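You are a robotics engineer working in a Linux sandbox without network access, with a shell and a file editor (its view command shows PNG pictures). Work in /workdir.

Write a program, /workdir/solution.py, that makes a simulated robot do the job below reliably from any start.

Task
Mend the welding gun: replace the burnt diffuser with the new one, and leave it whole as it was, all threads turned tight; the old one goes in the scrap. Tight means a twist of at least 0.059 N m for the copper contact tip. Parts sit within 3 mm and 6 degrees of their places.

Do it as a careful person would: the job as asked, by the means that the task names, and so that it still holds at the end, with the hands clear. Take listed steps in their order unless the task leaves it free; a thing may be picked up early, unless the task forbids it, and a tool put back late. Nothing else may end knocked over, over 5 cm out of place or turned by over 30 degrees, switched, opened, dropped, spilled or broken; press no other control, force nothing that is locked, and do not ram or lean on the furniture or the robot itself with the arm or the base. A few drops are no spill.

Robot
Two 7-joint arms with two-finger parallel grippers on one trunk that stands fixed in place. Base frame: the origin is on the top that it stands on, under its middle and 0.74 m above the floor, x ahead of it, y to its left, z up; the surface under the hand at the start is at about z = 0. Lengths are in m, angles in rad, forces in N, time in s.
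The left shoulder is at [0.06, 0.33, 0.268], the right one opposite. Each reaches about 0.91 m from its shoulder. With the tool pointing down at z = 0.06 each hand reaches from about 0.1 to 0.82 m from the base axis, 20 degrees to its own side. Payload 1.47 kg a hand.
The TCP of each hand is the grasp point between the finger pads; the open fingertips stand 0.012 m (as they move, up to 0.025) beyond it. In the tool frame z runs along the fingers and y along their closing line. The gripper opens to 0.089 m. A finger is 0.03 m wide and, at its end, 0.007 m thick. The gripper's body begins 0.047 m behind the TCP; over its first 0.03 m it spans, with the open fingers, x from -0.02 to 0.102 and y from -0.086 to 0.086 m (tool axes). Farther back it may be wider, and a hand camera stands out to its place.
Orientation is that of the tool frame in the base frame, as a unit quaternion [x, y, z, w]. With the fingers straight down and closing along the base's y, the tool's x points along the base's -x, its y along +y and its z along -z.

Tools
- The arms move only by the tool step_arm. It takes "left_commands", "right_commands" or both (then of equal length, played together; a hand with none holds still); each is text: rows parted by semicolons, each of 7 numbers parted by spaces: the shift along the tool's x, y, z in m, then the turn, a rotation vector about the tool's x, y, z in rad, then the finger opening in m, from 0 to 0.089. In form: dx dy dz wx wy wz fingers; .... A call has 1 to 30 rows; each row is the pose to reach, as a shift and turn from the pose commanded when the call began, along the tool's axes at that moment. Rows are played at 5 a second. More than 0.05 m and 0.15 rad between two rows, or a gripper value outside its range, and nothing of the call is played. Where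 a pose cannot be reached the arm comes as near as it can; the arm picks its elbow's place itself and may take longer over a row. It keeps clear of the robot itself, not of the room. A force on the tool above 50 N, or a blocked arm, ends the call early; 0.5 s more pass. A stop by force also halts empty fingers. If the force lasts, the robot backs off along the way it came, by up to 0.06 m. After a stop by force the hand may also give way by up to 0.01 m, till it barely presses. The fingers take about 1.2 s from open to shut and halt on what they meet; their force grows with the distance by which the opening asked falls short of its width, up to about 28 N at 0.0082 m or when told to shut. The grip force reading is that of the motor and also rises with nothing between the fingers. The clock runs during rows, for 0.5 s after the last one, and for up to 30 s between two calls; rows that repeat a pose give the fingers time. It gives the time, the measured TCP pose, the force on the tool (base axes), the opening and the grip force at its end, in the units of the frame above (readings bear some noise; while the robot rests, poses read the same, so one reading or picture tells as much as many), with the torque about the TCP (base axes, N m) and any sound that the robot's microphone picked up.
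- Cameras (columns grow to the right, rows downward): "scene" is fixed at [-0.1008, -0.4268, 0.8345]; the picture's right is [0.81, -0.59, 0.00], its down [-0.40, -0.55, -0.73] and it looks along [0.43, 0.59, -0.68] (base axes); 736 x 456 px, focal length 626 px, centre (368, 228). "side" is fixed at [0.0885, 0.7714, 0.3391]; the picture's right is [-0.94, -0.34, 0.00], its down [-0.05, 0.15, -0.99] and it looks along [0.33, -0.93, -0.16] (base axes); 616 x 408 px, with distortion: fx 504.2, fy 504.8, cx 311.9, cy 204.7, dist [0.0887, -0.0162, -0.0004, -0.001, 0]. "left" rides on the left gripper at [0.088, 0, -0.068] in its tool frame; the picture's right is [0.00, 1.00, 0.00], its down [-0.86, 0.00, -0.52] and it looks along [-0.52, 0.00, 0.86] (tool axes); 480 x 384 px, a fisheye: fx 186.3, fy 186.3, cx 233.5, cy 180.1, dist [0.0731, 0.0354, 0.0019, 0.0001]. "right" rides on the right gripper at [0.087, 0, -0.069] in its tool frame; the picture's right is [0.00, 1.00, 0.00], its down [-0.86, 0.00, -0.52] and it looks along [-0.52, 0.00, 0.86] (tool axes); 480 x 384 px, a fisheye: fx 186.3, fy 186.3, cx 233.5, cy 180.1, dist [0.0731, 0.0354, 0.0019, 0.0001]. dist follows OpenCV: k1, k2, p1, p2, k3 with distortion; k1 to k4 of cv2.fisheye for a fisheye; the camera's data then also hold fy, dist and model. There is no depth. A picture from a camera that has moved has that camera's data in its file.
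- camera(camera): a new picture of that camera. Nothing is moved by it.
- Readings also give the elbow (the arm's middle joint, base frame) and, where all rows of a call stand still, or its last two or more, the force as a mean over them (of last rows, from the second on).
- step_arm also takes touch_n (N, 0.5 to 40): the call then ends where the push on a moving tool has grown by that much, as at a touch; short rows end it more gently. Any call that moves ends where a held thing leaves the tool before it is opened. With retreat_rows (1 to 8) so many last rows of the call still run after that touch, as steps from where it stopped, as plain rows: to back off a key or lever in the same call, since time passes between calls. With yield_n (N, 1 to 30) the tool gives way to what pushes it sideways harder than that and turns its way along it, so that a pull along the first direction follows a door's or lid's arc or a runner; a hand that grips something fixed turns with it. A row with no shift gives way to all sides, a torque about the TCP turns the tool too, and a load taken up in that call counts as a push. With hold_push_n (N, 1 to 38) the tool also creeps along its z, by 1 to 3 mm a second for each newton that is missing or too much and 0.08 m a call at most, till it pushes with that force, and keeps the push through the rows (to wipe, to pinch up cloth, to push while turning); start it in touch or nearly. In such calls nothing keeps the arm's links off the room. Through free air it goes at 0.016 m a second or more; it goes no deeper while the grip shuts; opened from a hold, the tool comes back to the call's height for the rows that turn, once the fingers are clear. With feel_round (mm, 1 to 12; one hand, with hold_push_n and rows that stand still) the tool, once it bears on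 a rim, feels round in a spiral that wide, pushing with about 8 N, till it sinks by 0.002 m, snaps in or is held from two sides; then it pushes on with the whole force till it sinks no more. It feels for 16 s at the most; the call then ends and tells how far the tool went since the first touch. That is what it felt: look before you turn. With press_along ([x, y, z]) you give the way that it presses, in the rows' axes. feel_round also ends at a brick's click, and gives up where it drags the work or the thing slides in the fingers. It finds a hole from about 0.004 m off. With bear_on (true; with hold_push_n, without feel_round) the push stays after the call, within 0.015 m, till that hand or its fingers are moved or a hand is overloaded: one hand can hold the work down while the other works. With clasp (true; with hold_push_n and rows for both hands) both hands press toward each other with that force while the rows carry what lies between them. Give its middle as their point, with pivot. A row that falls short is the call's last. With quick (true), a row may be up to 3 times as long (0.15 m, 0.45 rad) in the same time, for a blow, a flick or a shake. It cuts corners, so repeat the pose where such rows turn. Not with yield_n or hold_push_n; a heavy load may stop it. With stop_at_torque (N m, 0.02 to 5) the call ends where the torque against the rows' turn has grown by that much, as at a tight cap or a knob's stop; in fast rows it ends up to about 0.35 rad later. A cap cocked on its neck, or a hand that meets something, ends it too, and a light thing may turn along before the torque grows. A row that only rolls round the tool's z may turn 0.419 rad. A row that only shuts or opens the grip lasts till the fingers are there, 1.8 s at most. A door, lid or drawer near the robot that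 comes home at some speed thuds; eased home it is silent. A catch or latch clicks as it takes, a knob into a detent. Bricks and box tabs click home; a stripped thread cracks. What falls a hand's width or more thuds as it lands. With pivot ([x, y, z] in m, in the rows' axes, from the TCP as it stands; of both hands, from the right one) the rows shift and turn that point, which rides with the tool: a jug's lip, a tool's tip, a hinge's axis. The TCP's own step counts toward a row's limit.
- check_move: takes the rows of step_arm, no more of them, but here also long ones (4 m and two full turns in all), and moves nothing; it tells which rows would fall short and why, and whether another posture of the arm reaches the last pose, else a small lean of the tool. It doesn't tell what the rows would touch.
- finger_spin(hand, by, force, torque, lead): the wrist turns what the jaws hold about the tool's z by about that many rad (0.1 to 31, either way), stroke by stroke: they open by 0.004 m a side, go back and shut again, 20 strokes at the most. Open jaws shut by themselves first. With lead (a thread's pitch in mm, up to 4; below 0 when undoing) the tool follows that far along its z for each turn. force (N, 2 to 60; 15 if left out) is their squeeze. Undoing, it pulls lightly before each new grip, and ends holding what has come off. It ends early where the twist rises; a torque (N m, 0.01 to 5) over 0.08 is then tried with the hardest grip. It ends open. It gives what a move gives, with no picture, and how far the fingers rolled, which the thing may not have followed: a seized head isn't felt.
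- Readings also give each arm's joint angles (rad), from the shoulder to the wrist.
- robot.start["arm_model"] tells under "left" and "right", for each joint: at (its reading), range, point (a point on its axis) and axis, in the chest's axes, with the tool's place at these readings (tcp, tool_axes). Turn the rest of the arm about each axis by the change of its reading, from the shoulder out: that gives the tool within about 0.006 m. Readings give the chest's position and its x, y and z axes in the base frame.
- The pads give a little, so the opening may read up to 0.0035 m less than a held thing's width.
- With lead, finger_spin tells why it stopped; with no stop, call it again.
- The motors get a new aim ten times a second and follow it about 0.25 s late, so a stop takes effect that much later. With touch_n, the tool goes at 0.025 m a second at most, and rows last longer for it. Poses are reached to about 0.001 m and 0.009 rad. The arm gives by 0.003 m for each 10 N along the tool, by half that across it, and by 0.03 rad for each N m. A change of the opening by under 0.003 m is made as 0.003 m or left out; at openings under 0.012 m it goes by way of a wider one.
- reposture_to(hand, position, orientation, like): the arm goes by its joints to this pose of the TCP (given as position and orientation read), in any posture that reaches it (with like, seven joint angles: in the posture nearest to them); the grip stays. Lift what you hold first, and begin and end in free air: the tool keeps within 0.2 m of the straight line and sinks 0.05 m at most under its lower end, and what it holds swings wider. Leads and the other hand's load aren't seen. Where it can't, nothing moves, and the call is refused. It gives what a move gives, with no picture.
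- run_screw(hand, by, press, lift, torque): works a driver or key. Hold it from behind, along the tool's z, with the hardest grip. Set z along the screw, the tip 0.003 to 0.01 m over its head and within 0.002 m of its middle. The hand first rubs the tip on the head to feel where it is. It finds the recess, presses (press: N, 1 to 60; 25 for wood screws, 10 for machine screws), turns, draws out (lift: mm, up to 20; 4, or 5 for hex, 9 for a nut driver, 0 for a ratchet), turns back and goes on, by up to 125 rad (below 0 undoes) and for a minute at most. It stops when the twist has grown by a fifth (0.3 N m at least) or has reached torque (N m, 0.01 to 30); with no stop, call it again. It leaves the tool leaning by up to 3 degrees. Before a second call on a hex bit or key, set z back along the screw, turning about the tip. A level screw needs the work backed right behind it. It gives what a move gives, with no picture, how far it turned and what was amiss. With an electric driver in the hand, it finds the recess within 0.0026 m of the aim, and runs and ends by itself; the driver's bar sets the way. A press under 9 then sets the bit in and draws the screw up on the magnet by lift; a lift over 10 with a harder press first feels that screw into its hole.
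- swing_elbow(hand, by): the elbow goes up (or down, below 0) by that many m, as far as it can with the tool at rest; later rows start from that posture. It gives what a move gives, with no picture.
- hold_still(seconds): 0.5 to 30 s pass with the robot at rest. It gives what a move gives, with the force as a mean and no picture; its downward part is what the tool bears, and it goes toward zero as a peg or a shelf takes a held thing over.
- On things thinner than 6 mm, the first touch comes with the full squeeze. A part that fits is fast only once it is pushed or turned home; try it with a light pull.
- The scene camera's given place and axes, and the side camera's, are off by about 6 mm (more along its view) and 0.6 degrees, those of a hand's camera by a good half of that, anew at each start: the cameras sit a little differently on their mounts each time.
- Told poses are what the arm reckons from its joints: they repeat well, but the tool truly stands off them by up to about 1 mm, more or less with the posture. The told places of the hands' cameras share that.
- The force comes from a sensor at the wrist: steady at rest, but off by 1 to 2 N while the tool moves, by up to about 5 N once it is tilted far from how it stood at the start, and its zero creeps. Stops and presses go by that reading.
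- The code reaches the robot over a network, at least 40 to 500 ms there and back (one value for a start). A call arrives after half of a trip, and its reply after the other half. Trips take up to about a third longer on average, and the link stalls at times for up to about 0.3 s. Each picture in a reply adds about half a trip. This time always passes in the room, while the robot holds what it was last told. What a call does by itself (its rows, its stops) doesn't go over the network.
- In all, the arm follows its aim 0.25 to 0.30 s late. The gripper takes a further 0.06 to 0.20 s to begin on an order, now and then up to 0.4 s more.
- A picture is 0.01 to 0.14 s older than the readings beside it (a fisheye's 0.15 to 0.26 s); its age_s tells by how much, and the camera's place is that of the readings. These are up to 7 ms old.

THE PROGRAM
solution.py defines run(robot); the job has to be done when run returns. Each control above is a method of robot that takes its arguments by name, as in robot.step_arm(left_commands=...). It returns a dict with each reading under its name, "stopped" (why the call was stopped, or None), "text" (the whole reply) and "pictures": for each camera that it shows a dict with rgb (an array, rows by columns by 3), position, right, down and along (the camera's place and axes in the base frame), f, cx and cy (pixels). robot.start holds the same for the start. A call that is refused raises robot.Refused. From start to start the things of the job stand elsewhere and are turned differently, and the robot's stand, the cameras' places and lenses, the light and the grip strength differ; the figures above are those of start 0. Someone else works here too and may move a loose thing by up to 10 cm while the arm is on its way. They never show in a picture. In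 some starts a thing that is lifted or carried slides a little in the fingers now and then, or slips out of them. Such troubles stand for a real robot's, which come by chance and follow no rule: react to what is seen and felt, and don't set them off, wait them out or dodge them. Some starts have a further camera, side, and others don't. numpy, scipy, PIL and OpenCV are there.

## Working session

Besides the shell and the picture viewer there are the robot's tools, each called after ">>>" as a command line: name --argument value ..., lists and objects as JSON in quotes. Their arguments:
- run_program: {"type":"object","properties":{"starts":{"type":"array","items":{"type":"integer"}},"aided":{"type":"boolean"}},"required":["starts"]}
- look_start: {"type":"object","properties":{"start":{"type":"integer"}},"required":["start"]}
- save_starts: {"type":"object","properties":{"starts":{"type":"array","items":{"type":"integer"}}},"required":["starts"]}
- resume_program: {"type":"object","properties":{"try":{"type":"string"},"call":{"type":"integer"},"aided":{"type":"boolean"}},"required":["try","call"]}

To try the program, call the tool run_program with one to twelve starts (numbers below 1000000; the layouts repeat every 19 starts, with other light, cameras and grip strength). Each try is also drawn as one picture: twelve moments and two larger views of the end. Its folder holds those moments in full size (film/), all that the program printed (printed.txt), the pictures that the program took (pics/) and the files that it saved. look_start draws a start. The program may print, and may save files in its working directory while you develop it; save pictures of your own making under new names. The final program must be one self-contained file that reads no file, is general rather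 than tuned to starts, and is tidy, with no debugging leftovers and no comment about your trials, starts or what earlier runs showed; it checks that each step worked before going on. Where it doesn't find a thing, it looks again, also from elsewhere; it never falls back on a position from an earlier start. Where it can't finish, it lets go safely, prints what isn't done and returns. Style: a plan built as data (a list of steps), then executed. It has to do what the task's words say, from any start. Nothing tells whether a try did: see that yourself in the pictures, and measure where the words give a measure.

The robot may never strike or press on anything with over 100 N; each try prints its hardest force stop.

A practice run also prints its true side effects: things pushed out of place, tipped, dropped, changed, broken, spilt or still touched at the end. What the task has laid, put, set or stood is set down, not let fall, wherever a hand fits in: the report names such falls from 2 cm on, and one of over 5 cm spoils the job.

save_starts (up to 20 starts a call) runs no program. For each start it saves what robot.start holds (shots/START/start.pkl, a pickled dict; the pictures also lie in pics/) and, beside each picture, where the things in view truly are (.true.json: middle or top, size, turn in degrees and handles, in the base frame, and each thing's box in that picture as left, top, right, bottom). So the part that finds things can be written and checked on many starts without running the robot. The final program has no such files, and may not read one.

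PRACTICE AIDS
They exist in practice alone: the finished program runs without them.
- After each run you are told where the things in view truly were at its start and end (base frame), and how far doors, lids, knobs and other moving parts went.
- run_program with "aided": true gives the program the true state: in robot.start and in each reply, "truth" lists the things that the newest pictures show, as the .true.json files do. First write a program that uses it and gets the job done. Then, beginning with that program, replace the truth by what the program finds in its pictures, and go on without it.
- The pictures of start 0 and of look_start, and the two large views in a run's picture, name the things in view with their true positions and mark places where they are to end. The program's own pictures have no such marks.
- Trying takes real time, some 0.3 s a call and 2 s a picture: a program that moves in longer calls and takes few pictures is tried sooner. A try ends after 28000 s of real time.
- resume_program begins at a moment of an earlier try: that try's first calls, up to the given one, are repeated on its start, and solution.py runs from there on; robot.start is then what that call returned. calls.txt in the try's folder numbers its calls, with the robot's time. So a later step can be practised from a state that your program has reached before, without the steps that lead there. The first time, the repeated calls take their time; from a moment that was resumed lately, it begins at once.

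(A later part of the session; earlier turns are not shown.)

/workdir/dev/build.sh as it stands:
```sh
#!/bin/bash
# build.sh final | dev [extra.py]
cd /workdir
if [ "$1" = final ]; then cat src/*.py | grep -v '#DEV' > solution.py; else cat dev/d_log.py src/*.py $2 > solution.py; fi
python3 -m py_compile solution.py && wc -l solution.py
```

```bash
cd /workdir; cat src/1_view.py
```

```text
# ---------------------------------------------------------------------------------------------- seeing

class View:
    """A hand camera's picture with the camera's pose, corrected by its mounting error.

    Colours are logarithmic and relative to the tint of the bench; the first picture of a camera sets that tint.
    """

    def __init__(self, picture, mount, tint=None):
        self.picture = picture
        colour = np.log(picture["rgb"].astype(np.float32) + 12)
        rows, columns = colour.shape[:2]
        bench = colour[rows // 12:rows // 2, columns // 5:-columns // 5]
        self.tint = np.median(bench, (0, 1)) if tint is None else tint
        self.colour = colour - self.tint
        self.remount(mount)

    def remount(self, mount):
        told = np.column_stack([self.picture[key] for key in ("right", "down", "along")])
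        self.origin = self.picture["position"] + told @ mount.offset + mount.shift
        self.axes = told @ Rotation.from_rotvec(mount.turn).as_matrix()
        return self

    def pixels(self, points):
        lens = self.picture
        x, y, z = np.moveaxis((points - self.origin) @ self.axes, -1, 0)
        radius = np.hypot(x, y) + 1e-12
        angle = np.arctan2(radius, z)
        scale = angle * np.polyval([*lens["dist"][::-1], 1], angle ** 2) / radius
        return np.stack([lens["cx"] + lens["f"] * scale * x, lens["cy"] + lens["fy"] * scale * y], -1)

    def sample(self, points):
        """Colours at a two-dimensional array of points; what is out of sight is black."""
        return cv2.remap(self.colour, self.pixels(points).astype(np.float32), None, cv2.INTER_CUBIC,
                         borderValue=(-2, -2, -2))

    def overhead(self, z):
        """The whole bench from above at height z: its points, and their red, green and blue."""
        points = level_grid(at_height(BENCH_MIDDLE, z), 0.44, CELL)
        return points, *np.moveaxis(self.sample(points), -1, 0)

    def shows(self, points, obstacles):
        """Which of a grid of points are not hidden behind any of the obstacles."""
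        hidden = np.zeros(self.colour.shape[:2], np.uint8)
        columns, rows = np.clip(self.pixels(obstacles), 0, np.array(hidden.shape[::-1]) - 1).astype(int).T
        hidden[rows, columns] = 1
        hidden = cv2.dilate(hidden, np.ones((7, 7)))
        return cv2.remap(hidden, self.pixels(points).astype(np.float32), None, cv2.INTER_NEAREST, borderValue=1) == 0


def level_grid(centre, reach, cell):
    steps = np.arange(-round(reach / cell), round(reach / cell) + 1) * cell
    return centre + np.stack(np.meshgrid(steps, steps, [0], indexing="ij"), -1)[:, :, 0]


def largest_patch(points, mask):
    labels, count = ndimage.label(mask)
    return points[labels == np.bincount(labels[mask]).argmax()] if count else points[mask]


def peaks(points, score, least, most, spacing=9):
    """Local maxima of a score, best first."""
    top = (score == ndimage.maximum_filter(score, spacing)) & (score > least)
    return list(points[top][np.argsort(-score[top])][:most])


def rim_contrast(grey, inner, outer):
    """For each cell, how much brighter it is at the outer radius than at the inner: on average, and nearly all round."""
    sectors = []
    for angles in np.linspace(0, 2 * np.pi, 48, endpoint=False).reshape(8, 6):
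        middle = int(outer) + 2
        kernel = np.zeros((2 * middle + 1,) * 2, np.float32)
        for radius, weight in ((inner, -1 / 6), (outer, 1 / 6)):
            for x, y in zip(middle + radius * np.cos(angles), middle + radius * np.sin(angles)):
                i, j = int(x), int(y)
                kernel[i:i + 2, j:j + 2] += weight * np.outer([i + 1 - x, x - i], [j + 1 - y, y - j])
        sectors.append(cv2.filter2D(grey, -1, kernel))
    return np.mean(sectors, 0), np.sort(sectors, 0)[1]


def find_bore(view, near, radius, reach):
    """Centre of the clearest dark, level bore of this radius within reach of a point, or None."""
    for cell, span, edge, weight in ((0.0007, reach, 0.0016, 1), (0.00015, 0.0018, 0.001, 0)):
        points = level_grid(near, span + radius + 0.003, cell)
        mean, all_round = rim_contrast(view.sample(points).mean(2), (radius - edge) / cell, (radius + edge) / cell)
        score = np.where(apart(points, near) <= span, 0.3 * mean + weight * all_round, -9)
        if weight: log('      bore', radius, near, round(float(score.max()), 2))  #DEV
        if weight and score.max() < CLEAR_BORE:
            return None
        near = points[np.unravel_index(score.argmax(), score.shape)]
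    return near


def fit_mount(views, mouths):
    """The camera's mounting error and the nozzle's mouth that best explain several views, and the misfit in pixels."""
    seen = [view.pixels(mouth) for view, mouth in zip(views, mouths)]
    pixel_noise = 0.6

    def mount(unknown):
        return Mount(0.0035 * unknown[:3], 0.006 * unknown[3:6])

    def misfits(unknown):
        mouth = at_height(unknown[6:], NOZZLE.top)
        return np.concatenate([unknown[:6]] + [(view.remount(mount(unknown)).pixels(mouth) - pixel) / pixel_noise
                                               for view, pixel in zip(views, seen)])

    fit = least_squares(misfits, [0] * 6 + list(np.mean(mouths, 0)[:2]), loss="soft_l1", f_scale=1.5,
                        x_scale=[1] * 6 + [0.001] * 2)
    return mount(fit.x), at_height(fit.x[6:], 0), np.abs(fit.fun[6:]).mean() * pixel_noise


def find_gun(view):
    """The nozzle's axis and the heading of the handle, which is known by its red trigger on blue."""
    points, red, green, blue = view.overhead(TRIGGER_Z)
    handle = ndimage.binary_dilation(ndimage.binary_opening(blue - red > 1.1), iterations=8)
    trigger = largest_patch(points, (red - green > 0.5) & handle)
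    if len(trigger) * CELL ** 2 < 1.5e-4:
        return None
    trigger = trigger.mean(0)
    mouth = find_bore(view, at_height(trigger, NOZZLE.top), NOZZLE.bore, 0.14)
    if mouth is None or apart(mouth, trigger) < 0.09:
        return None
    return Spot(at_height(mouth, 0), heading_of(trigger - mouth))


def find_tray(view):
    """The yellow scrap tray."""
    points, red, green, blue = view.overhead(TRAY_SIZE[2])
    yellow = largest_patch(points, (green - blue > 0.4) & (green - red > -0.1))
    if len(yellow) < 100:
        return None
    middle, size, angle = cv2.minAreaRect(yellow[:, :2].astype(np.float32))
    if np.abs(np.sort(size)[::-1] - TRAY_SIZE[:2]).max() > 0.025:
        return None
    return Spot(at_height(middle, 0), np.radians(angle + 90 * (size[0] < size[1])))


def find_rest(view):
    """The wooden tip rest, which is known by its two dark holes."""
    points, red, green, blue = view.overhead(REST_SIZE[2])
    dark = rim_contrast(red, 0.001 / CELL, 0.009 / CELL)[1]
    warmth = ndimage.median_filter(red - blue, 9)
    holes = peaks(points, np.where((warmth > -0.1) & (warmth < 0.6), dark, 0), 0.25, 12)
    for a, b in combinations(holes, 2):
        if abs(apart(a, b) - HOLE_SPACING) < 0.005:
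            return Spot(at_height((a + b) / 2, 0), heading_of(a - b))
    return None


def find_leaflet(view, gun):
    """The edge on which the white leaflet stands behind the gun, heading to the right."""
    points, red, green, blue = view.overhead(0)
    white = largest_patch(points, (blue > 0.55) & (blue - red > 0.2) & (points[..., 0] > gun.middle[0] + 0.08))
    if len(white) * CELL ** 2 < 0.008:
        return None
    corners = cv2.approxPolyDP(cv2.convexHull(white[:, :2].astype(np.float32)), 0.006, True)[:, 0]
    left, right = max(zip(corners, np.roll(corners, -1, 0)), key=lambda edge: edge[0][1] - edge[1][1])
    return Spot(at_height((left + right) / 2, 0), heading_of(right - left))


def agreed(finds, name):
    """Of the spots found in several views, the one that most of the others bear out."""
    finds = [find for find in finds if find is not None]
    log('   agreed', name, [(f.middle[:2].round(3).tolist(), round(float(np.degrees(f.heading)))) for f in finds])  #DEV
    if not finds:
        raise Trouble(f"the {name} is not to be seen")
    return min(finds, key=lambda find: sum(min(apart(find.middle, other.middle), 0.03) for other in finds))


def white_spots(view):
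    """Overhead map of how much each place looks like a small white thing."""
    blue = view.overhead(0.016)[3]
    spot = cv2.GaussianBlur(cv2.dilate(blue, np.ones((3, 3))), None, 0.004 / CELL)
    ring = cv2.circle(np.zeros((25, 25), np.uint8), (12, 12), 12, 1)
    return np.maximum(spot - np.maximum(ndimage.percentile_filter(blue, 90, footprint=ring), 0), 0)


def changed_spots(view, earlier):
    """Overhead map of how much each place has changed since an earlier view from the same pose."""
    points = view.overhead(0.008)[0]
    change = view.sample(points) - earlier.sample(points)
    change = cv2.GaussianBlur(change, None, 0.002 / CELL) - cv2.GaussianBlur(change, None, 0.02 / CELL)
    return cv2.GaussianBlur(contrast(change), None, 0.004 / CELL)


def contrast(step):
    """Size of a change of colour, in which hue counts for more than brightness."""
    brightness = step.mean(-1, keepdims=True)
    return np.hypot(brightness[..., 0], 2 * np.linalg.norm(step - brightness, axis=-1))


def outline(part, axis, sight, grow, buried):
    """Pieces of a part's outline about its middle, as seen along sight, with the part grown by a margin."""
    side = np.cross(sight, axis)
    side /= np.linalg.norm(side)
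    back = np.cross(axis, side)
    eight = (np.arange(8) + 0.5) / 8
    profile = [(height, radius) for height, radius in part.profile if height >= buried]
    pieces = []
    for (h0, r0), (h1, r1) in zip(profile, profile[1:]):
        count = int(np.ceil((h1 - h0) / 0.016))
        for share in (np.arange(count)[:, None] + eight) / max(count, 1):
            pieces += [(h0 + (h1 - h0) * share, r0 + (r1 - r0) * share + grow, 0 * share + angle) for angle in (0, np.pi)]
    for (height, radius), outward in ((max(p for p in profile if p[0] == profile[0][0]), -1), (profile[-1], 1)):
        facing = -outward * axis @ sight
        pieces.append((height + outward * grow + 0 * eight, radius + grow * abs(facing) + 0 * eight,
                       np.sign(facing) * np.pi * (0.1 + 0.8 * eight)))
    height, radius, angle = np.moveaxis(np.array(pieces), 1, 0)[..., None]
    return (height - part.length / 2) * axis + radius * (np.cos(angle) * side + np.sin(angle) * back)


def outline_contrast(view, part, middles, axis):
    """For each supposed middle, how clearly the colour changes across every piece of the outline."""
    sight = middles.mean(0) - view.origin
    margin = 0.0004 + 0.004 * np.linalg.norm(sight)
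    colours = []
    for grow in (-margin, margin):
        pieces = outline(part, axis, sight / np.linalg.norm(sight), grow, part.stud * axis[2])
        colours.append(view.sample(middles[:, None] + pieces.reshape(-1, 3)).reshape(len(middles), -1, 8, 3).mean(2))
    return np.sqrt(contrast(colours[1] - colours[0])).mean(1) ** 2


def fit_outline(views, part, middle, reach, lying):
    """The score and place of the best fit of a part, standing or lying, whose middle is within reach of a point."""
    headings = YAWS
    for span, cell, turn in ((reach, 0.0015, 0.09), (0.002, 0.0007, 0.03), (0.0008, 0.0002, 0)):
        middles = level_grid(middle, span, cell).reshape(-1, 3)
        axes = [direction(heading) for heading in headings] if lying else [UP]
        scores = np.array([np.mean([outline_contrast(view, part, middles, axis) for view in views], 0) for axis in axes])
        best, place = np.unravel_index(scores.argmax(), scores.shape)
        middle, axis, headings = middles[place], axes[best], headings[best] + turn * np.arange(-2, 3)
    log('      outline', part.name, lying, middle, axis, round(float(scores.max()), 2))  #DEV
    return scores.max(), Place(State.LYING if lying else State.STANDING, middle - axis * part.length / 2, axis)


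def find_standing(view, part, near, reach):
    """The foot of a part that stands within reach of a point, or None."""
    if part.bore:
        top = find_bore(view, near + part.length * UP, part.bore, reach)
        return None if top is None else top - part.length * UP
    score, place = fit_outline([view], part, near + part.length / 2 * UP, reach, lying=False)
    return place.foot if score > CLEAR_OUTLINE else None
```

```bash
cd /workdir; cat src/2_bench.py src/3_hand.py
```

```text
# ---------------------------------------------------------------------------------------------- the bench

def block(spot, size, along=0.0):
    """Points that fill a box standing on the bench, shifted along the spot's heading."""
    length, width, height = (np.linspace(0, edge, int(edge / 0.006) + 2) for edge in size)
    points = np.stack(np.meshgrid(length - size[0] / 2 + along, width - size[1] / 2, height), -1).reshape(-1, 3)
    return Rotation.from_euler("z", spot.heading).apply(points) + spot.middle


def rod(foot, axis, radius, length):
    """Points on a cylinder."""
    across = direction(heading_of(axis) + np.pi / 2)
    ring = Rotation.from_rotvec(np.outer(YAWS[::2], axis)).apply(radius * across)
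    return (foot + ring + np.linspace(0, length, int(length / 0.006) + 2)[:, None, None] * axis).reshape(-1, 3)


def room_for_hand(obstacles, pose, opening):
    """The gap between the hand at a pose and the nearest obstacle."""
    boxes = np.array([
        (0.004, 0, -0.062, 0.056, 0.104, 0.036),                    # lower body: middle, then size
        (0, 0, -0.14, 0.074, 0.1, 0.12),                            # upper body
        (-0.045, 0, -0.102, 0.024, 0.036, 0.038),                   # block on its back
        (0.075, 0, -0.098, 0.075, 0.026, 0.062),                    # camera
        (0, 0, -0.27, 0.1, 0.1, 0.14),                              # wrist
        (0, opening / 2 + 0.0065, -0.002, 0.03, 0.013, 0.054),      # finger
        (0, opening / 2 + 0.027, -0.045, 0.02, 0.046, 0.05)])       # its links
    points = (obstacles - pose.position) @ tool_axes(pose.yaw, pose.lean)
    points[:, 1] = np.abs(points[:, 1])
    gaps = np.maximum(np.abs(points[:, None] - boxes[:, :3]) - boxes[:, 3:] / 2, 0)
    return np.sqrt((gaps ** 2).sum(2).min())


def grasps(part, place):
    """Poses at which the fingers can take a loose part, each with the lean that will then make it upright."""
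    def corner(yaw, lean, share):
        """From the TCP to a point on the fingertips' edge: -1 is their lower corner and 1 the upper."""
        return tool_axes(yaw, lean) @ [share * np.sign(lean) * FINGER_WIDTH / 2, 0, FINGERTIP]

    poses = []
    if place.state is State.STANDING:
        for lean in (0.0, 0.3, -0.3, 0.6):
            for yaw in HEX_YAWS if part is TIP else YAWS:
                height = place.foot[2] + part.pinch - corner(yaw, lean, -1)[2]
                position = at_height(place.foot - corner(yaw, lean, -abs(lean)), height)
                poses.append(Pose(position, yaw, lean, 2 * (lean != 0) + abs(lean)))
        return poses
    ends = [(place.foot, place.axis)]
    if part.profile[0][1] == part.profile[-1][1] and not part.stud:
        ends.append((place.foot + part.length * place.axis, -place.axis))
    for foot, axis in ends:
        for lean in (0.0,) if part is BURNT else np.radians([55, -35]):
            yaw = heading_of(axis) + np.pi * (lean < 0)
            height = foot[2] - part.width / 2 + 0.002 - corner(yaw, lean, -1)[2]
            poses.append(Pose(at_height(foot + part.low_pinch * axis - corner(yaw, lean, 1), height), yaw, lean))
    return poses


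class Bench:
    """What is known of the things on the bench."""

    def __init__(self):
        self.gun = self.tray = self.rest = self.leaflet = None
        self.places = {part: Place(State.HOME) for part in (NOZZLE, TIP, BURNT)} | {NEW: Place(State.LOST)}

    def note(self, views):
        """Find the tray, the tip rest and the leaflet in views of the whole bench."""
        self.tray = agreed(map(find_tray, views), "scrap tray")
        self.rest = agreed(map(find_rest, views), "tip rest")
        with suppress(Trouble):
            self.leaflet = agreed((find_leaflet(view, self.gun) for view in views), "leaflet")

    def in_tray(self, points, margin=0.0):
        local = Rotation.from_euler("z", -self.tray.heading).apply(points - self.tray.middle)
        return (np.abs(local[..., :2]) < TRAY_SIZE[:2] / 2 - margin).all(-1)

    def obstacles(self, without=None):
        """Points on everything that the hand has to keep off."""
        gun = self.gun
        top = max([NEW.top] + [part.top for part, place in self.places.items() if place.state is State.HOME])
        tray = block(self.tray, TRAY_SIZE)
        clouds = [rod(gun.middle, UP, NOZZLE.width / 2, top), block(gun, (0.12, 0.04, 0.1), 0.06),
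                  block(gun, (0.14, 0.044, 0.08), 0.19), block(gun, (0.205, 0.09, 0.008), 0.125),
                  block(self.rest, REST_SIZE - 0.006 * UP), tray[~self.in_tray(tray, 0.005)]]
        if self.leaflet is not None:
            edge = self.leaflet.middle + np.outer(np.linspace(-0.5, 0.5, 90) * LEAFLET_SIZE[0],
                                                  direction(self.leaflet.heading))
            slope = LEAFLET_SIZE[1] * direction(self.leaflet.heading + np.pi / 2) + LEAFLET_SIZE[2] * UP
            clouds += [edge + share * slope for share in np.linspace(0, 1, 45)]
        clouds += [rod(place.foot, place.axis, part.width / 2, part.length) for part, place in self.places.items()
                   if place.foot is not None and part is not without]
        return np.vstack(clouds)

    def free_spots(self, hand):
        """Places where a part can be stood, the roomiest near the gun first."""
        spots = level_grid(at_height(BENCH_MIDDLE, 0), 0.3, 0.02).reshape(-1, 3)
        spots = spots[(np.abs(spots[:, 0] - BENCH_MIDDLE[0]) < 0.13) & ~self.in_tray(spots)
                      & (np.abs(apart(spots, hand.base) - 0.4) < 0.18)]
        room = cKDTree(self.obstacles()[:, :2]).query(spots[:, :2])[0]
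        return spots[np.argsort(0.05 * apart(spots, self.gun.middle) - np.minimum(room, 0.09))]


# ---------------------------------------------------------------------------------------------- the hands

class Load(NamedTuple):
    part: Part
    foot: np.ndarray        # in the tool frame
    lean: float = 0.0       # lean of the tool at which the part is upright


def rows_text(rows):
    return ";".join(" ".join(f"{value:.5f}" for value in row) for row in rows)


class Hand:
    """One arm with its camera, moved in base coordinates."""

    def __init__(self, robot, side):
        self.robot, self.side = robot, side
        self.mirror = 1 if side == "left" else -1
        self.base = np.array([0.06, 0.33 * self.mirror])
        self.load = None
        self.mount, self.tint = Mount(), None
        self.gun = None                 # the gun's axis as this arm reckons it
        self.feeler = FINGERTIP         # how far over a surface this arm reckons itself when shut fingers touch it
        self.read(robot.start)
        self.aim, self.aim_axes, self.opening = self.position, self.axes, min(self.width, WIDE)
        self.yaw, self.lean = self.unwound(heading_of(self.axes[:, 1]) - np.pi / 2, self.position), 0.0

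    def read(self, reply):
        side = self.side
        self.stopped, self.heard = reply.get("stopped"), reply.get("heard") or ""
        self.position = np.array(reply[side + "_position"])
        self.axes = Rotation.from_quat(reply[side + "_orientation"]).as_matrix()
        self.force = np.array(reply[side + "_force"])
        self.twist = reply[side + "_moment"][2]
        self.width = reply[side + "_grip_width"]
        self.joints = reply[side + "_joint angles"]
        self.reply = reply  #DEV
        if reply.get('heard') or self.stopped: log('   ', side, reply['t'], self.position, self.width, self.force, reply.get('heard'), (self.stopped or '')[:70])  #DEV

    def look(self):
        self.play([(self.aim, self.aim_axes)])
        reply = self.robot.camera(camera=self.side)
        record(self, reply)  #DEV
        view = View(reply["pictures"][self.side], self.mount, self.tint)
        self.tint = view.tint
        return view

    def bearing(self, point):
        return heading_of(point[:2] - self.base)

    def unwound(self, yaw, point):
        """The same yaw, counted so that the wrist gets there without passing its stop."""
        return self.bearing(point) + (yaw - self.bearing(point)) % (2 * np.pi)

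    def carrying(self, foot, yaws):
        """Poses at which the load stands upright with its foot at a point."""
        return [Pose(foot - tool_axes(yaw, self.load.lean) @ self.load.foot, yaw, self.load.lean) for yaw in yaws]

    def reaches(self, pose):
        """Whether the hand can go over to a pose and down to it."""
        turn = Rotation.from_matrix(self.aim_axes.T @ tool_axes(pose.yaw, pose.lean)).as_rotvec()
        roll = self.yaw - self.unwound(pose.yaw, pose.position)
        if abs(roll) > 2 and turn[2] * roll < 0:
            turn *= 1 - 2 * np.pi / np.linalg.norm(turn)
        stops = [at_height(pose.position, max(pose.position[2], SAFE_Z)), pose.position]
        rows = [[*(self.aim_axes.T @ (stop - self.aim)), *turn, self.opening] for stop in stops]
        try:
            reply = self.robot.check_move(**{self.side + "_commands": rows_text(rows)})
        except self.robot.Refused:
            return False
        if "every row is in reach" not in reply["text"]: log('      no reach', self.side, pose, reply['text'][:200])  #DEV
        return "every row is in reach" in reply["text"]

    def send(self, rows, position, axes, loaded, **options):
        """Play rows and keep track of the commanded pose, which the robot does not report."""
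        self.read(self.robot.step_arm(**{self.side + "_commands": rows_text(rows)}, **options))
        sabotage(self)  #DEV
        short = not loaded and np.linalg.norm(self.position - position) > 0.006
        lost_track = self.stopped or short or "feel_round" in options
        gain = 1.0 if lost_track else 0.0 if loaded else 0.35
        self.aim = position + gain * (self.position - position)
        self.aim_axes = axes @ Rotation.from_rotvec(
            gain * Rotation.from_matrix(axes.T @ self.axes).as_rotvec()).as_matrix()
        if lost_track:
            self.yaw += wrap(heading_of(self.axes[:, 1]) - np.pi / 2 - self.yaw)
            self.lean = np.arcsin(self.axes[2, 0])
        if self.load and (self.width < 0.004 or "left the" in (self.stopped or "")):
            raise Dropped(f"the {self.load.part.name} slipped out of the fingers")
        if not options and (short or self.stopped and not loaded):
            log(self.reply['text'][:500], self.joints)  #DEV
            raise Trouble(f"the {self.side} hand did not get where it was sent")

    def play(self, poses, loaded=False, **options):
        rows = [[*(self.aim_axes.T @ (position - self.aim)),
                 *Rotation.from_matrix(self.aim_axes.T @ axes).as_rotvec(), self.opening]
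                for position, axes in poses]
        self.send(rows, *poses[-1], loaded, **options)

    def move(self, position, yaw=None, lean=None, step=0.035, settle=0, **options):
        """Go in a straight line."""
        start = np.array([*self.aim, self.yaw, self.lean])
        end = np.array([*position, self.yaw if yaw is None else self.unwound(yaw, position),
                        self.lean if lean is None else lean])
        way = end - start
        count = int(max(np.linalg.norm(way[:3]) / step, np.linalg.norm(way[3:]) / 0.13)) + 1
        points = [start + way * min(k + 1, count) / count for k in range(count + settle)]
        batch = 20 if np.linalg.norm(way[3:]) > 2.6 else 30
        for first in range(0, len(points), batch):
            stretch = points[first:first + batch]
            self.yaw, self.lean = stretch[-1][3:]
            self.play([(point[:3], tool_axes(*point[3:])) for point in stretch], **options)
            if self.stopped:
                break

    def to_height(self, z, **options):
        self.move(at_height(self.aim, z), **options)

    def rise_clear(self):
        """Go up to the travelling height, and bring back an elbow that has swung to the side."""
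        if self.position[2] < SAFE_Z - 0.003:
            self.to_height(SAFE_Z)
        if abs(self.joints[2]) > 0.5 and abs(self.lean) < 0.05:
            log('   reposture', self.joints)  #DEV
            self.to_height(max(self.aim[2], SAFE_Z + 0.03))
            bearing = self.bearing(self.aim)
            upright = [-self.mirror * bearing, self.joints[1], 0, self.joints[3], 0, self.joints[5],
                       self.mirror * (self.yaw - bearing - np.pi)]
            with suppress(self.robot.Refused):
                self.read(self.robot.reposture_to(
                    hand=self.side, position=self.aim.tolist(), like=upright,
                    orientation=Rotation.from_matrix(self.aim_axes).as_quat().tolist()))

    def travel(self, position, yaw, lean=0.0):
        """Go up, across and down."""
        self.rise_clear()
        self.move(at_height(position, max(position[2], SAFE_Z)), yaw, lean)
        if position[2] < SAFE_Z:
            self.move(position)

    def fingers(self, opening):
        self.opening = opening
        self.play([(self.aim, self.aim_axes)] * 2, loaded=True)

    def shut_on(self, part):
        """Shut the fingers and tell whether they hold something as wide as the part."""
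        self.fingers(0)
        log('   width', part.name, self.width)  #DEV
        return -0.0045 < self.width - part.width < 0.003

    def let_go(self, part):
        self.load = None
        self.fingers(part.opening)

    def touch_down(self, lowest, force=2.5, step=0.002):
        """Go down till something is felt; tell whether it was."""
        self.to_height(lowest, step=step, touch_n=force)
        return bool(self.stopped)

    def descend(self, z):
        """Go down through what should be free air."""
        if self.touch_down(z, force=6, step=0.005):
            raise Trouble(f"the {self.side} hand met something on its way down")

    def feel_in(self):
        """Search round for the way in, with the load bearing on a rim."""
        self.play([(self.aim, self.aim_axes)] * 3, hold_push_n=5, feel_round=3,
                  press_along=(self.aim_axes.T @ -UP).tolist())

    def sink(self, entered, lowest):
        """Lower the load into or over its seat; if it rests on the rim, feel round for the way in."""
        above = self.aim
        for shift in (0, 0.0025, -0.0025, 0.005, -0.005):
            self.move(above + shift * direction(self.yaw))
            self.touch_down(lowest)
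            if self.position[2] > entered:
                log('   feel', shift)  #DEV
                self.feel_in()
            if self.position[2] <= entered:
                log('   sunk', self.position - above, self.position[2])  #DEV
                return
            self.to_height(above[2], step=0.01)
        raise Trouble(f"the {self.load.part.name} does not go in")

    def strain(self, rise, rest_force, turn=0.0):
        """Pull or push a little further, giving way sideways; returns the upward force on the tool."""
        sideways = (self.force - rest_force) * [1, 1, 0]
        self.move(self.aim + GIVE * sideways + rise * UP, self.yaw + turn, settle=1, loaded=True)
        log('      strain', self.position, self.force - rest_force, self.twist)  #DEV
        return self.force[2] - rest_force[2]

    def roll(self, angle, step=0.41, **options):
        """Turn about the fingers' axis, clockwise from above for a positive angle."""
        count = int(abs(angle) / step) + 1
        rows = [[0, 0, 0, 0, 0, angle * (k + 1) / count, self.opening] for k in range(count)]
        self.yaw -= angle
        self.send(rows, self.aim, self.aim_axes @ Rotation.from_euler("z", angle).as_matrix(), True, **options)

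    def park(self):
        place = np.array([0.33, 0.42 * self.mirror, 0.36])
        if np.linalg.norm(self.position - place) > 0.02:
            self.travel(place, self.bearing(place) + self.mirror)
```

```bash
cd /workdir; sed -n 1,420p src/4_job.py
```

```text
# ---------------------------------------------------------------------------------------------- the job

class Job:
    """The actions that the plan is made of. One hand works at a time; the other waits at the side."""

    def __init__(self, robot):
        self.hands = {side: Hand(robot, side) for side in ("left", "right")}
        self.hand = self.hands["right"]
        self.bench = Bench()
        self.places = self.bench.places
        self.first_views = None

    # Choosing a hand and a pose

    def use(self, hand):
        for other in self.hands.values():
            if other is not hand:
                other.park()
        self.hand = hand
        return hand

    def hands_for(self, *points):
        """The hands, the one that is best placed for all these points first."""
        def awkwardness(hand):
            distances = apart(points, hand.base)
            return max(distances.max(), 0.55) + max(0.2 - distances.min(), 0) - 0.02 * (hand is self.hand)
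        return sorted(self.hands.values(), key=awkwardness)

    def best_pose(self, hand, poses, opening, without=None):
        """The roomiest and easiest of these poses that the hand reaches, or None."""
        self.use(hand).rise_clear()
        obstacles = self.bench.obstacles(without)
        ranked = []
        for pose in poses:
            room = room_for_hand(obstacles, pose, opening)
            wrist = abs(wrap(pose.yaw - hand.bearing(pose.position) - np.pi))
            if room > 0.004 and wrist < 2.85:
                cost = pose.cost - 100 * min(room, 0.02) + max(wrist - 1.6, 0) + 0.05 * abs(wrap(pose.yaw - hand.yaw))
                ranked.append(pose._replace(cost=cost))
        pose = next(filter(hand.reaches, sorted(ranked, key=lambda pose: pose.cost)), None)
        log('   pose', hand.side, len(ranked), pose, pose and room_for_hand(obstacles, pose, opening))  #DEV
        return pose

    def gun_yaw(self):
        """A yaw that meets the tip on its flats and leaves the wrist half a turn to go anticlockwise."""
        flats = self.bench.gun.heading + np.pi / 2
        return flats + np.round((self.hand.bearing(self.hand.gun) + np.pi / 2 - flats) / (np.pi / 3)) * np.pi / 3

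    # Looking and feeling

    def tour(self):
        """Views of the whole bench from each of the vantage points."""
        views = []
        for side, position, yaw in VANTAGES:
            hand = self.use(self.hands[side])
            hand.opening = 0 if hand.load else WIDE
            hand.travel(np.array(position), yaw)
            views.append(hand.look())
        return views

    def survey(self):
        views = self.tour()
        self.bench.gun = agreed(map(find_gun, views), "gun")
        self.bench.note(views)
        self.first_views = views

    def calibrate(self, side):
        """Look at the nozzle's mouth from all round to learn how the camera sits, then feel where the nozzle is."""
        hand, gun = self.use(self.hands[side]), self.bench.gun.middle
        hand.opening = WIDE
        views, mouths = [], []
        for turn, z in CALIBRATION_VIEWS:
            pose = Pose(at_height(gun, z), hand.bearing(gun) + np.pi + hand.mirror * turn)
            hand.rise_clear()
            if hand.reaches(pose):
                hand.travel(pose.position, pose.yaw)
                view = hand.look()
                mouth = find_bore(view, at_height(gun, NOZZLE.top), NOZZLE.bore, 0.025)
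                if mouth is not None:
                    views.append(view)
                    mouths.append(mouth)
        if len(views) < 4:
            raise Trouble("the nozzle's mouth showed in too few views")
        mount, axis, misfit = fit_mount(views, mouths)
        log('   calib', side, len(views), mount, axis, misfit)  #DEV
        if misfit > 1.0:
            raise Trouble("the views of the nozzle's mouth disagree")
        hand.gun = axis
        self.feel_axis()
        hand.feeler += self.feel_top(NOZZLE) - NOZZLE.top
        hand.mount = mount._replace(shift=hand.gun - axis)
        self.bench.gun = self.bench.gun._replace(middle=hand.gun)
        for view, (taken_by, _, _) in zip(self.first_views, VANTAGES):
            if taken_by == side:
                view.remount(hand.mount)
        self.bench.note(self.first_views)

    def feel_axis(self):
        """Grip the nozzle from two sides by turns; each grip draws the hand toward its axis."""
        hand, z = self.hand, NOZZLE.seat + NOZZLE.grip + 0.005
        hand.opening = NOZZLE.opening
        hand.travel(at_height(hand.gun, z + 0.05), self.gun_yaw())
        hand.descend(z)
        for turn in (0, np.pi / 2, 0, np.pi / 2):
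            hand.move(at_height(hand.gun, z), self.gun_yaw() + turn, settle=1)
            if not hand.shut_on(NOZZLE):
                raise Trouble("the fingers missed the nozzle")
            closing = direction(hand.yaw + np.pi / 2)
            log('   axis', (hand.position - hand.gun) @ closing, hand.force)  #DEV
            hand.gun = hand.gun + (hand.position - hand.gun) @ closing * closing
            hand.fingers(NOZZLE.opening)

    def feel_top(self, part):
        """Touch the top of the gun with shut fingers, where this part's top should be, and tell its height."""
        hand = self.hand
        hand.rise_clear()
        hand.fingers(0)
        clearance = 0.012 if self.places[part].state is State.HOME else 0.04
        hand.travel(at_height(hand.gun, part.top + FINGERTIP + clearance), self.gun_yaw())
        hand.touch_down(part.top + FINGERTIP - 0.005)
        log('   top', part.name, hand.position[2] - hand.feeler)  #DEV
        return hand.position[2] - hand.feeler

    def look_closely(self, point):
        """Two near views of a point on the bench, from different sides."""
        poses = [Pose(at_height(point + out * direction(yaw), z), yaw, 0.0, 20 * (z + out / 2))
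                 for yaw in YAWS[::2] for z in (0.11, 0.16, 0.22) for out in (0, CAMERA_OUT)]
        views = []
        for hand in self.hands_for(point):
            while len(views) < 2 and (pose := self.best_pose(hand, poses, WIDE)):
                hand.opening = WIDE
                hand.travel(pose.position, pose.yaw)
                views.append(hand.look())
                poses = [other for other in poses if abs(wrap(other.yaw - pose.yaw)) > 1.5]
        return views

    def identify(self, part, point):
        """How clearly a close look shows the part near a point, and its place."""
        views = self.look_closely(point)
        if not views:
            return 0, None
        floor = at_height(point, TRAY_FLOOR * self.bench.in_tray(point))
        foot = at_height(point, REST_SIZE[2] - part.stud) if part.stud else floor
        if part.bore:
            feet = [find_standing(view, part, foot, 0.025) for view in views]
            if all(found is not None and apart(found, feet[0]) < 0.004 for found in feet):
                return np.inf, Place(State.STANDING, np.mean(feet, 0))
        fits = [fit_outline(views, part, floor + part.width / 2 * UP, 0.012 + part.length / 3, lying=True)]
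        if not part.bore:
            fits.append(fit_outline(views, part, foot + part.length / 2 * UP, 0.015, lying=False))
        return max(fits, key=lambda fit: fit[0])

    def search(self, part):
        """Look over the whole bench for a part, then closely at the likeliest places."""
        views = self.tour()
        points = views[0].overhead(0.01)[0]
        obstacles = np.vstack([self.bench.obstacles()] + [rod(at_height(hand.base, 0), UP, radius, 0.2)
                                                          for hand in self.hands.values() for radius in (0.05, 0.06)])
        likeness = sum(view.shows(points, obstacles) * (white_spots(view) if part is NEW else changed_spots(view, first))
                       for view, first in zip(views, self.first_views))
        dump('likeness', likeness)  #DEV
        best_score, best_place = CLEAR_OUTLINE, None
        for point in peaks(points, likeness, max(0.15, 0.4 * likeness.max()), 4, spacing=25):
            log('   candidate', point, likeness[tuple(np.round((point - points[0, 0])[:2] / CELL).astype(int))])  #DEV
            score, place = self.identify(part, point)
            if score > best_score:
                best_score, best_place = score, place
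            if best_score > 2 * CLEAR_OUTLINE:
                break
        if best_place is None:
            raise Trouble(f"the {part.name} is not to be seen")
        scrapped = part is BURNT and self.bench.in_tray(best_place.foot)
        self.places[part] = best_place._replace(state=State.SCRAPPED) if scrapped else best_place

    def still_stands(self, part, tolerance):
        """Look at a standing part, note where it is and tell whether that is where it was thought to be."""
        place = self.places[part]
        foot = find_standing(self.hand.look(), part, place.foot, 0.03 if part.bore else 0.01)
        log('   stands', part.name, place.foot, foot)  #DEV
        self.places[part] = Place(State.LOST) if foot is None else place._replace(foot=foot)
        return foot is not None and apart(foot, place.foot) < tolerance

    def seen_again(self, finder, spot, name):
        """The tray or the rest as seen now from above. If it is not where it was, the whole bench is looked at anew."""
        hand = self.hand
        poses = [Pose(at_height(spot.middle, z), yaw, cost=10 * z) for yaw in YAWS for z in (0.19, SAFE_Z)]
        for _ in range(2):
            pose = self.best_pose(hand, poses, 0)
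            if not pose:
                break
            hand.travel(pose.position, pose.yaw)
            found = finder(hand.look())
            log('   again', spot, found)  #DEV
            if found and apart(found.middle, spot.middle) < 0.025:
                return found
            poses = [other for other in poses if abs(wrap(other.yaw - pose.yaw)) > 1]
        self.bench.note(self.tour())
        raise Trouble(f"the {name} is not where it was")

    # Taking a part

    def pick(self, part):
        """Take a loose part. If it is not where it was, only note that."""
        place = self.places[part]
        goal = self.bench.tray if part is BURNT else self.bench.gun
        for hand in self.hands_for(place.foot, goal.middle):
            pose = self.best_pose(hand, grasps(part, place), part.opening, without=part)
            if pose:
                break
        else:
            self.places[part] = Place(State.LOST)
            raise Trouble(f"neither hand can get at the {part.name}")
        hand.opening = part.opening
        hand.travel(pose.position + 0.055 * UP, pose.yaw, pose.lean)
        standing = place.state is State.STANDING
        if standing:
            if not self.still_stands(part, 0.006):
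                return
            hand.move(pose.position + 0.055 * UP + self.places[part].foot - place.foot)
        hand.descend(pose.position[2])
        if standing and not self.still_stands(part, 0.004):
            return
        self.places[part] = Place(State.LOST)
        if not hand.shut_on(part):
            raise Trouble(f"the fingers missed the {part.name}")
        if standing:
            load = Load(part, hand.aim_axes.T @ (place.foot - pose.position), pose.lean)
        elif part is BURNT:
            load = Load(part, (pose.position[2] - place.foot[2] + part.width / 2) * UP)
        else:
            ends = [place.foot, place.foot + part.length * place.axis]
            foot = max((hand.aim_axes.T @ (end - pose.position) for end in ends), key=lambda end: end[2])
            load = Load(part, foot, pose.lean - np.sign(pose.lean) * np.pi / 2)
        self.lift(load, hand.aim[2] + 0.03)

    def lift(self, load, z):
        self.hand.load = load
        self.places[load.part] = Place(State.HELD)
        self.hand.to_height(z, step=0.01)

    def take_off(self, part):
        """Take a part off the gun, with a hand that also reaches the place where it goes."""
        goal = {TIP: self.bench.rest, BURNT: self.bench.tray}.get(part, self.bench.gun)
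        hand = self.use(self.hands_for(self.bench.gun.middle, goal.middle)[0])
        foot = part.seat
        if part is NOZZLE and self.places[part].state is State.ON_GUN:
            foot = max(self.feel_top(part) - part.length, foot)
        hand.rise_clear()
        hand.opening = part.opening
        hand.travel(at_height(hand.gun, foot + part.grip + 0.05), self.gun_yaw())
        hand.descend(foot + part.grip)
        rest_force = hand.force
        if not hand.shut_on(part):
            self.places[part] = Place(State.LOST)
            raise Trouble(f"the {part.name} is not on the gun")
        self.places[part] = Place(State.ON_GUN)
        if part is NOZZLE:
            self.wiggle_off(rest_force)
        elif part is TIP:
            self.unscrew(rest_force)
        self.lift(Load(part, part.grip * UP), (TIP.top if part is NOZZLE else NEW.top) + part.grip + 0.017)

    def wiggle_off(self, rest_force):
        """Draw the nozzle from its seat, twisting it to and fro, which halves the pull that it takes."""
        hand = self.hand
        start = hand.position[2]
        for stroke in range(40):
            pull = -hand.strain(0.0007, rest_force, 0.1 if stroke % 8 < 4 else -0.1)
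            if hand.position[2] > start + 0.011 and pull < 5:
                hand.move(at_height(hand.gun, hand.position[2] + 0.003), loaded=True)
                return
        raise Trouble("the nozzle does not come off")

    def unscrew(self, rest_force):
        """Undo the gripped tip by half turns, till a light pull finds it free."""
        hand, z = self.hand, TIP.seat + TIP.grip
        for stroke in range(16):
            hand.roll(-np.pi)
            z = min(z + 0.0005, TIP.seat + TIP.grip + 0.005)
            if stroke >= 6:
                hand.move(at_height(hand.gun, z + 0.003), settle=1, loaded=True)
                if hand.force[2] - rest_force[2] > -3:
                    log('   strokes', stroke + 1)  #DEV
                    return
                hand.move(at_height(hand.gun, z), loaded=True)
            hand.fingers(TIP.opening)
            hand.roll(np.pi)
            hand.move(at_height(hand.gun, z), self.gun_yaw())
            rest_force = hand.force
            if not hand.shut_on(TIP):
                break
        raise Trouble("the contact tip does not come out")

    # Putting a part down

    def leave(self, part, foot):
        """Let go of a part that has been set down, draw back and see that it stands."""
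        hand = self.hand
        hand.let_go(part)
        self.places[part] = Place(State.STANDING, foot)
        hand.to_height(hand.aim[2] + 0.055, step=0.015)
        self.still_stands(part, 0.01)

    def set_down(self, part, pose, foot):
        self.hand.travel(pose.position + (part.slack + 0.004) * UP, pose.yaw, pose.lean)
        if not self.hand.touch_down(pose.position[2] - 0.008):
            raise Trouble(f"the {part.name} found no ground")
        self.leave(part, foot)

    def stand(self, part):
        hand = self.hand
        for spot in self.bench.free_spots(hand)[:20]:
            pose = self.best_pose(hand, hand.carrying(spot, YAWS), part.opening)
            if pose:
                return self.set_down(part, pose, spot)
        raise Trouble(f"there is no room to stand the {part.name}")

    def scrap(self, part):
        hand = self.hand
        tray = self.bench.tray = self.seen_again(find_tray, self.bench.tray, "scrap tray")
        poses = [pose._replace(cost=20 * abs(shift)) for shift in (0, 0.025, -0.025)
                 for pose in hand.carrying(tray.middle + shift * direction(tray.heading) + TRAY_FLOOR * UP, YAWS)]
        pose = self.best_pose(hand, poses, part.opening)
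        if not pose:
            raise Trouble("the hand cannot get into the scrap tray")
        self.set_down(part, pose, pose.position + tool_axes(pose.yaw, pose.lean) @ hand.load.foot)
        if self.places[part].state is State.STANDING and self.bench.in_tray(self.places[part].foot):
            self.places[part] = self.places[part]._replace(state=State.SCRAPPED)

    def put_in_rest(self, part):
        """Feel the top of the rest between its holes, then sink the tip's stud into one of them."""
        hand = self.hand
        rest = self.bench.rest = self.seen_again(find_rest, self.bench.rest, "tip rest")
        top = at_height(rest.middle, REST_SIZE[2])
        poses = [pose for end in (-1, 1) for pose in hand.carrying(
            top + end * HOLE_SPACING / 2 * direction(rest.heading) - part.stud * UP, HEX_YAWS)]
        pose = self.best_pose(hand, poses, part.opening)
        if not pose:
            raise Trouble("the hand cannot get at the tip rest")
        to_foot = tool_axes(pose.yaw, pose.lean) @ hand.load.foot
        hand.travel(pose.position + 0.06 * UP, pose.yaw, pose.lean)
        hole = find_bore(hand.look(), at_height(pose.position + to_foot, top[2]), HOLE_RADIUS, 0.014)
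        if hole is None:
            raise Trouble("the hole of the tip rest is not to be seen")
        hand.move(at_height(rest.middle, top[2] + part.slack) - to_foot)
        if not hand.touch_down(top[2] - to_foot[2] - 0.008):
            raise Trouble("the tip did not meet its rest")
        rim = hand.position[2]
        hand.to_height(rim + 0.004)
        hand.move(at_height(hole - to_foot, rim + 0.004))
        hand.sink(rim - 0.005, rim - 0.012)
        self.leave(part, hole - part.stud * UP)

    # Putting a part on the gun

    def put_on(self, part):
        """Fit the held part, then feel whether its top is where it belongs."""
        hand = self.hand
        {NEW: self.slip_on, TIP: self.screw_in, NOZZLE: self.wiggle_on}[part]()
        hand.let_go(part)
        self.places[part] = Place(State.ON_GUN)
        excess = self.feel_top(part) - part.top
        if part is not TIP and 0.0005 < excess < NOZZLE_SEAT + 0.003:
            self.press_home(part)
            excess = self.feel_top(part) - part.top
        if abs(excess) > 0.0015:
            raise Trouble(f"the {part.name} is not home")
        self.places[part] = Place(State.HOME)

    def slip_on(self):
        hand, home = self.hand, NEW.seat + NEW.grip
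        hand.travel(at_height(hand.gun, home + NEW.length + NEW.slack + 0.002), self.gun_yaw())
        hand.sink(home + NEW.slack, home - 0.005)

    def screw_in(self):
        """Feel the post's rim, set the tip's stud into the thread, and turn it by half turns till it is tight."""
        hand, home, start = self.hand, TIP.seat + TIP.grip, self.gun_yaw() + np.pi
        hand.travel(at_height(hand.gun + 0.0035 * direction(start + np.pi / 2), home + TIP.stud + TIP.slack), start)
        if not hand.touch_down(home, step=0.001):
            raise Trouble("the tip did not meet the gun")
        rim = hand.position[2]
        hand.to_height(rim + 0.002)
        hand.move(at_height(hand.gun, rim + 0.002))
        hand.sink(rim - 0.003, rim - 0.008)
        self.places[TIP] = Place(State.ON_GUN)
        hand.let_go(TIP)
        for stroke in range(16):
            hand.move(at_height(hand.gun, home + max(0.004 - 0.0005 * stroke, 0)), start)
            rest_twist = hand.twist
            if not hand.shut_on(TIP):
                break
            hand.roll(np.pi, step=0.2, stop_at_torque=0.06)
            if hand.stopped:
                for _ in range(6):
                    hand.roll(0.02)
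                    log('   tight', stroke, (start - hand.yaw) / np.pi, hand.twist - rest_twist)  #DEV
                    if hand.twist - rest_twist > TIGHT:
                        return
            hand.fingers(TIP.opening)
            hand.roll(hand.yaw - start)
        raise Trouble("the contact tip does not come tight")

    def wiggle_on(self):
        """Lower the nozzle over tip and diffuser, and work it onto its seat as far as the grip bears."""
        hand, home = self.hand, NOZZLE.seat + NOZZLE.grip
        hand.travel(at_height(hand.gun, SAFE_Z), self.gun_yaw())
        rest_force = hand.force
        hand.touch_down(home, step=0.003)
        if hand.position[2] > home + NOZZLE_SEAT + 0.006:
            log('   feel', 0)  #DEV
            hand.feel_in()
        for stroke in range(40):
            push = hand.strain(-0.0007, rest_force, 0.1 if stroke % 8 < 4 else -0.1)
            if push > 16 or hand.stopped or "snap" in hand.heard:
                break

    def press_home(self, part):
        """Press on the part that the shut fingers are touching."""
        hand = self.hand
        rest_force = hand.force
```

```bash
cd /workdir; sed -n 421,900p src/4_job.py; cat src/5_plan.py; cat dev/d_log.py
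```

```text
        for _ in range(30):
            push = hand.strain(-0.001, rest_force)
            if push > 38 or hand.stopped or hand.position[2] - hand.feeler < part.top + 0.0004:
                break
        hand.to_height(hand.position[2] + 0.01, loaded=True)

    # The plan's actions

    def bring(self, part, goal):
        """Do whatever the part's present state calls for, till it is in the state wanted."""
        for _ in range(12):
            state = self.places[part].state
            log('bring', part.name, state.name, self.places[part].foot, 't', self.hand.reply['t'])  #DEV
            if state is goal:
                return
            if state is State.LOST:
                self.search(part)
            elif state in (State.HOME, State.ON_GUN):
                self.take_off(part)
            elif state is not State.HELD:
                self.pick(part)
            else:
                self.put(part, goal)
        raise Trouble(f"the {part.name} does not stay put")

    def put(self, part, goal):
        """Put the held part where it goes. One that is held at a slant is stood up, to be taken again squarely."""
        hand = self.use(next(hand for hand in self.hands.values() if hand.load))
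        if goal is State.SCRAPPED:
            self.scrap(part)
        elif goal is State.HOME and not hand.load.lean:
            self.put_on(part)
        elif part is TIP:
            self.put_in_rest(part)
        else:
            self.stand(part)

    def withdraw(self):
        for hand in self.hands.values():
            hand.rise_clear()
            hand.opening = 0 if hand.load else WIDE
            hand.park()

    def recover(self):
        """After a trouble: note a part that has been lost, and free empty fingers of whatever they touch."""
        for hand in self.hands.values():
            if hand.load and (hand.width < 0.004 or "left the" in (hand.stopped or "")):
                over_gun = apart(hand.position, hand.gun) < 0.04
                self.places[hand.load.part] = Place(State.ON_GUN if over_gun else State.LOST)
                hand.load = None
            if not hand.load and hand.opening == 0:
                hand.fingers(hand.width + 0.014)

    def give_up(self):
        """Stand down whatever is held, and draw the hands clear."""
        for hand in self.hands.values():
            if hand.load:
                with suppress(Trouble):
                    self.use(hand)
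                    self.stand(hand.load.part)
        self.recover()
        self.withdraw()


# ---------------------------------------------------------------------------------------------- the plan

class Step(NamedTuple):
    words: str
    action: Callable
    arguments: tuple = ()


PLAN = [
    Step("find the gun, the scrap tray and the tip rest", Job.survey),
    Step("measure the gun's axis with the left hand", Job.calibrate, ("left",)),
    Step("measure the gun's axis with the right hand", Job.calibrate, ("right",)),
    Step("find the new diffuser", Job.bring, (NEW, State.STANDING)),
    Step("pull the gas nozzle off and stand it aside", Job.bring, (NOZZLE, State.STANDING)),
    Step("unscrew the contact tip and stand it in its rest", Job.bring, (TIP, State.STANDING)),
    Step("lift the burnt diffuser off and put it in the scrap", Job.bring, (BURNT, State.SCRAPPED)),
    Step("slip the new diffuser on", Job.bring, (NEW, State.HOME)),
    Step("screw the contact tip in tight", Job.bring, (TIP, State.HOME)),
    Step("push the gas nozzle home", Job.bring, (NOZZLE, State.HOME)),
    Step("draw the hands clear", Job.withdraw),
]
ATTEMPTS = 6


def carry_out(job, step, failures):
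    """Try a step till it works; tell whether it did."""
    for attempt in range(ATTEMPTS):
        try:
            if attempt:
                job.recover()
            log('STEP', step.words)  #DEV
            step.action(job, *step.arguments)
            return True
        except failures as trouble:
            log('TROUBLE', trouble)  #DEV
            print(f"While trying to {step.words}: {trouble}.")
    return False


def run(robot):
    job, failures = Job(robot), (Trouble, robot.Refused)
    begin(job, robot)  #DEV
    for number, step in enumerate(PLAN):
        if not carry_out(job, step, failures):
            with suppress(*failures):
                job.recover()
                job.give_up()
            print("Not done: " + "; ".join(left.words for left in PLAN[number:]) + ".")
            return
    print("The gun is mended.")
import json, pickle, time
LOG=open('log.txt','w'); JOB=[]; DROPS={}
def log(*a):
    import numpy
    with numpy.printoptions(precision=4,suppress=True,linewidth=200): print(*a,file=LOG,flush=True)
def record(h,r):
    with open('truths.jsonl','a') as f: f.write(json.dumps(dict(cam=h.side,tag=__import__('sys')._getframe(2).f_code.co_name,truth=r.get('truth',[]),tcp=h.position.tolist(),R=h.axes.tolist(),w=h.width,mount=[m.tolist() for m in h.mount],tint=None if h.tint is None else h.tint.tolist(),t=h.reply['t']))+'\n')
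    for t in r.get('truth',[]):
        p=t.get('centre',t.get('top')); old=TRUE.get(t['name'])
        if old is None or max(abs(a-b) for a,b in zip(p,old))>.0007: log('         TRUE',t['name'],p,t.get('tilt'),t.get('yaw'))
        TRUE[t['name']]=p
TRUE={}
def dump(n,a):
    import numpy; k=len(DUMPS); DUMPS.append(0); numpy.save(f'{n}{k}.npy',a.astype('float16'))
DUMPS=[]
def begin(job,robot): JOB.append(job)
def sabotage(h): pass
```

```bash
cd /workdir; dev/build.sh final; grep -n "log(\|dump(\|record(\|sabotage" solution.py | head
```

```text
1215 solution.py
173:        colour = np.log(picture["rgb"].astype(np.float32) + 12)
```

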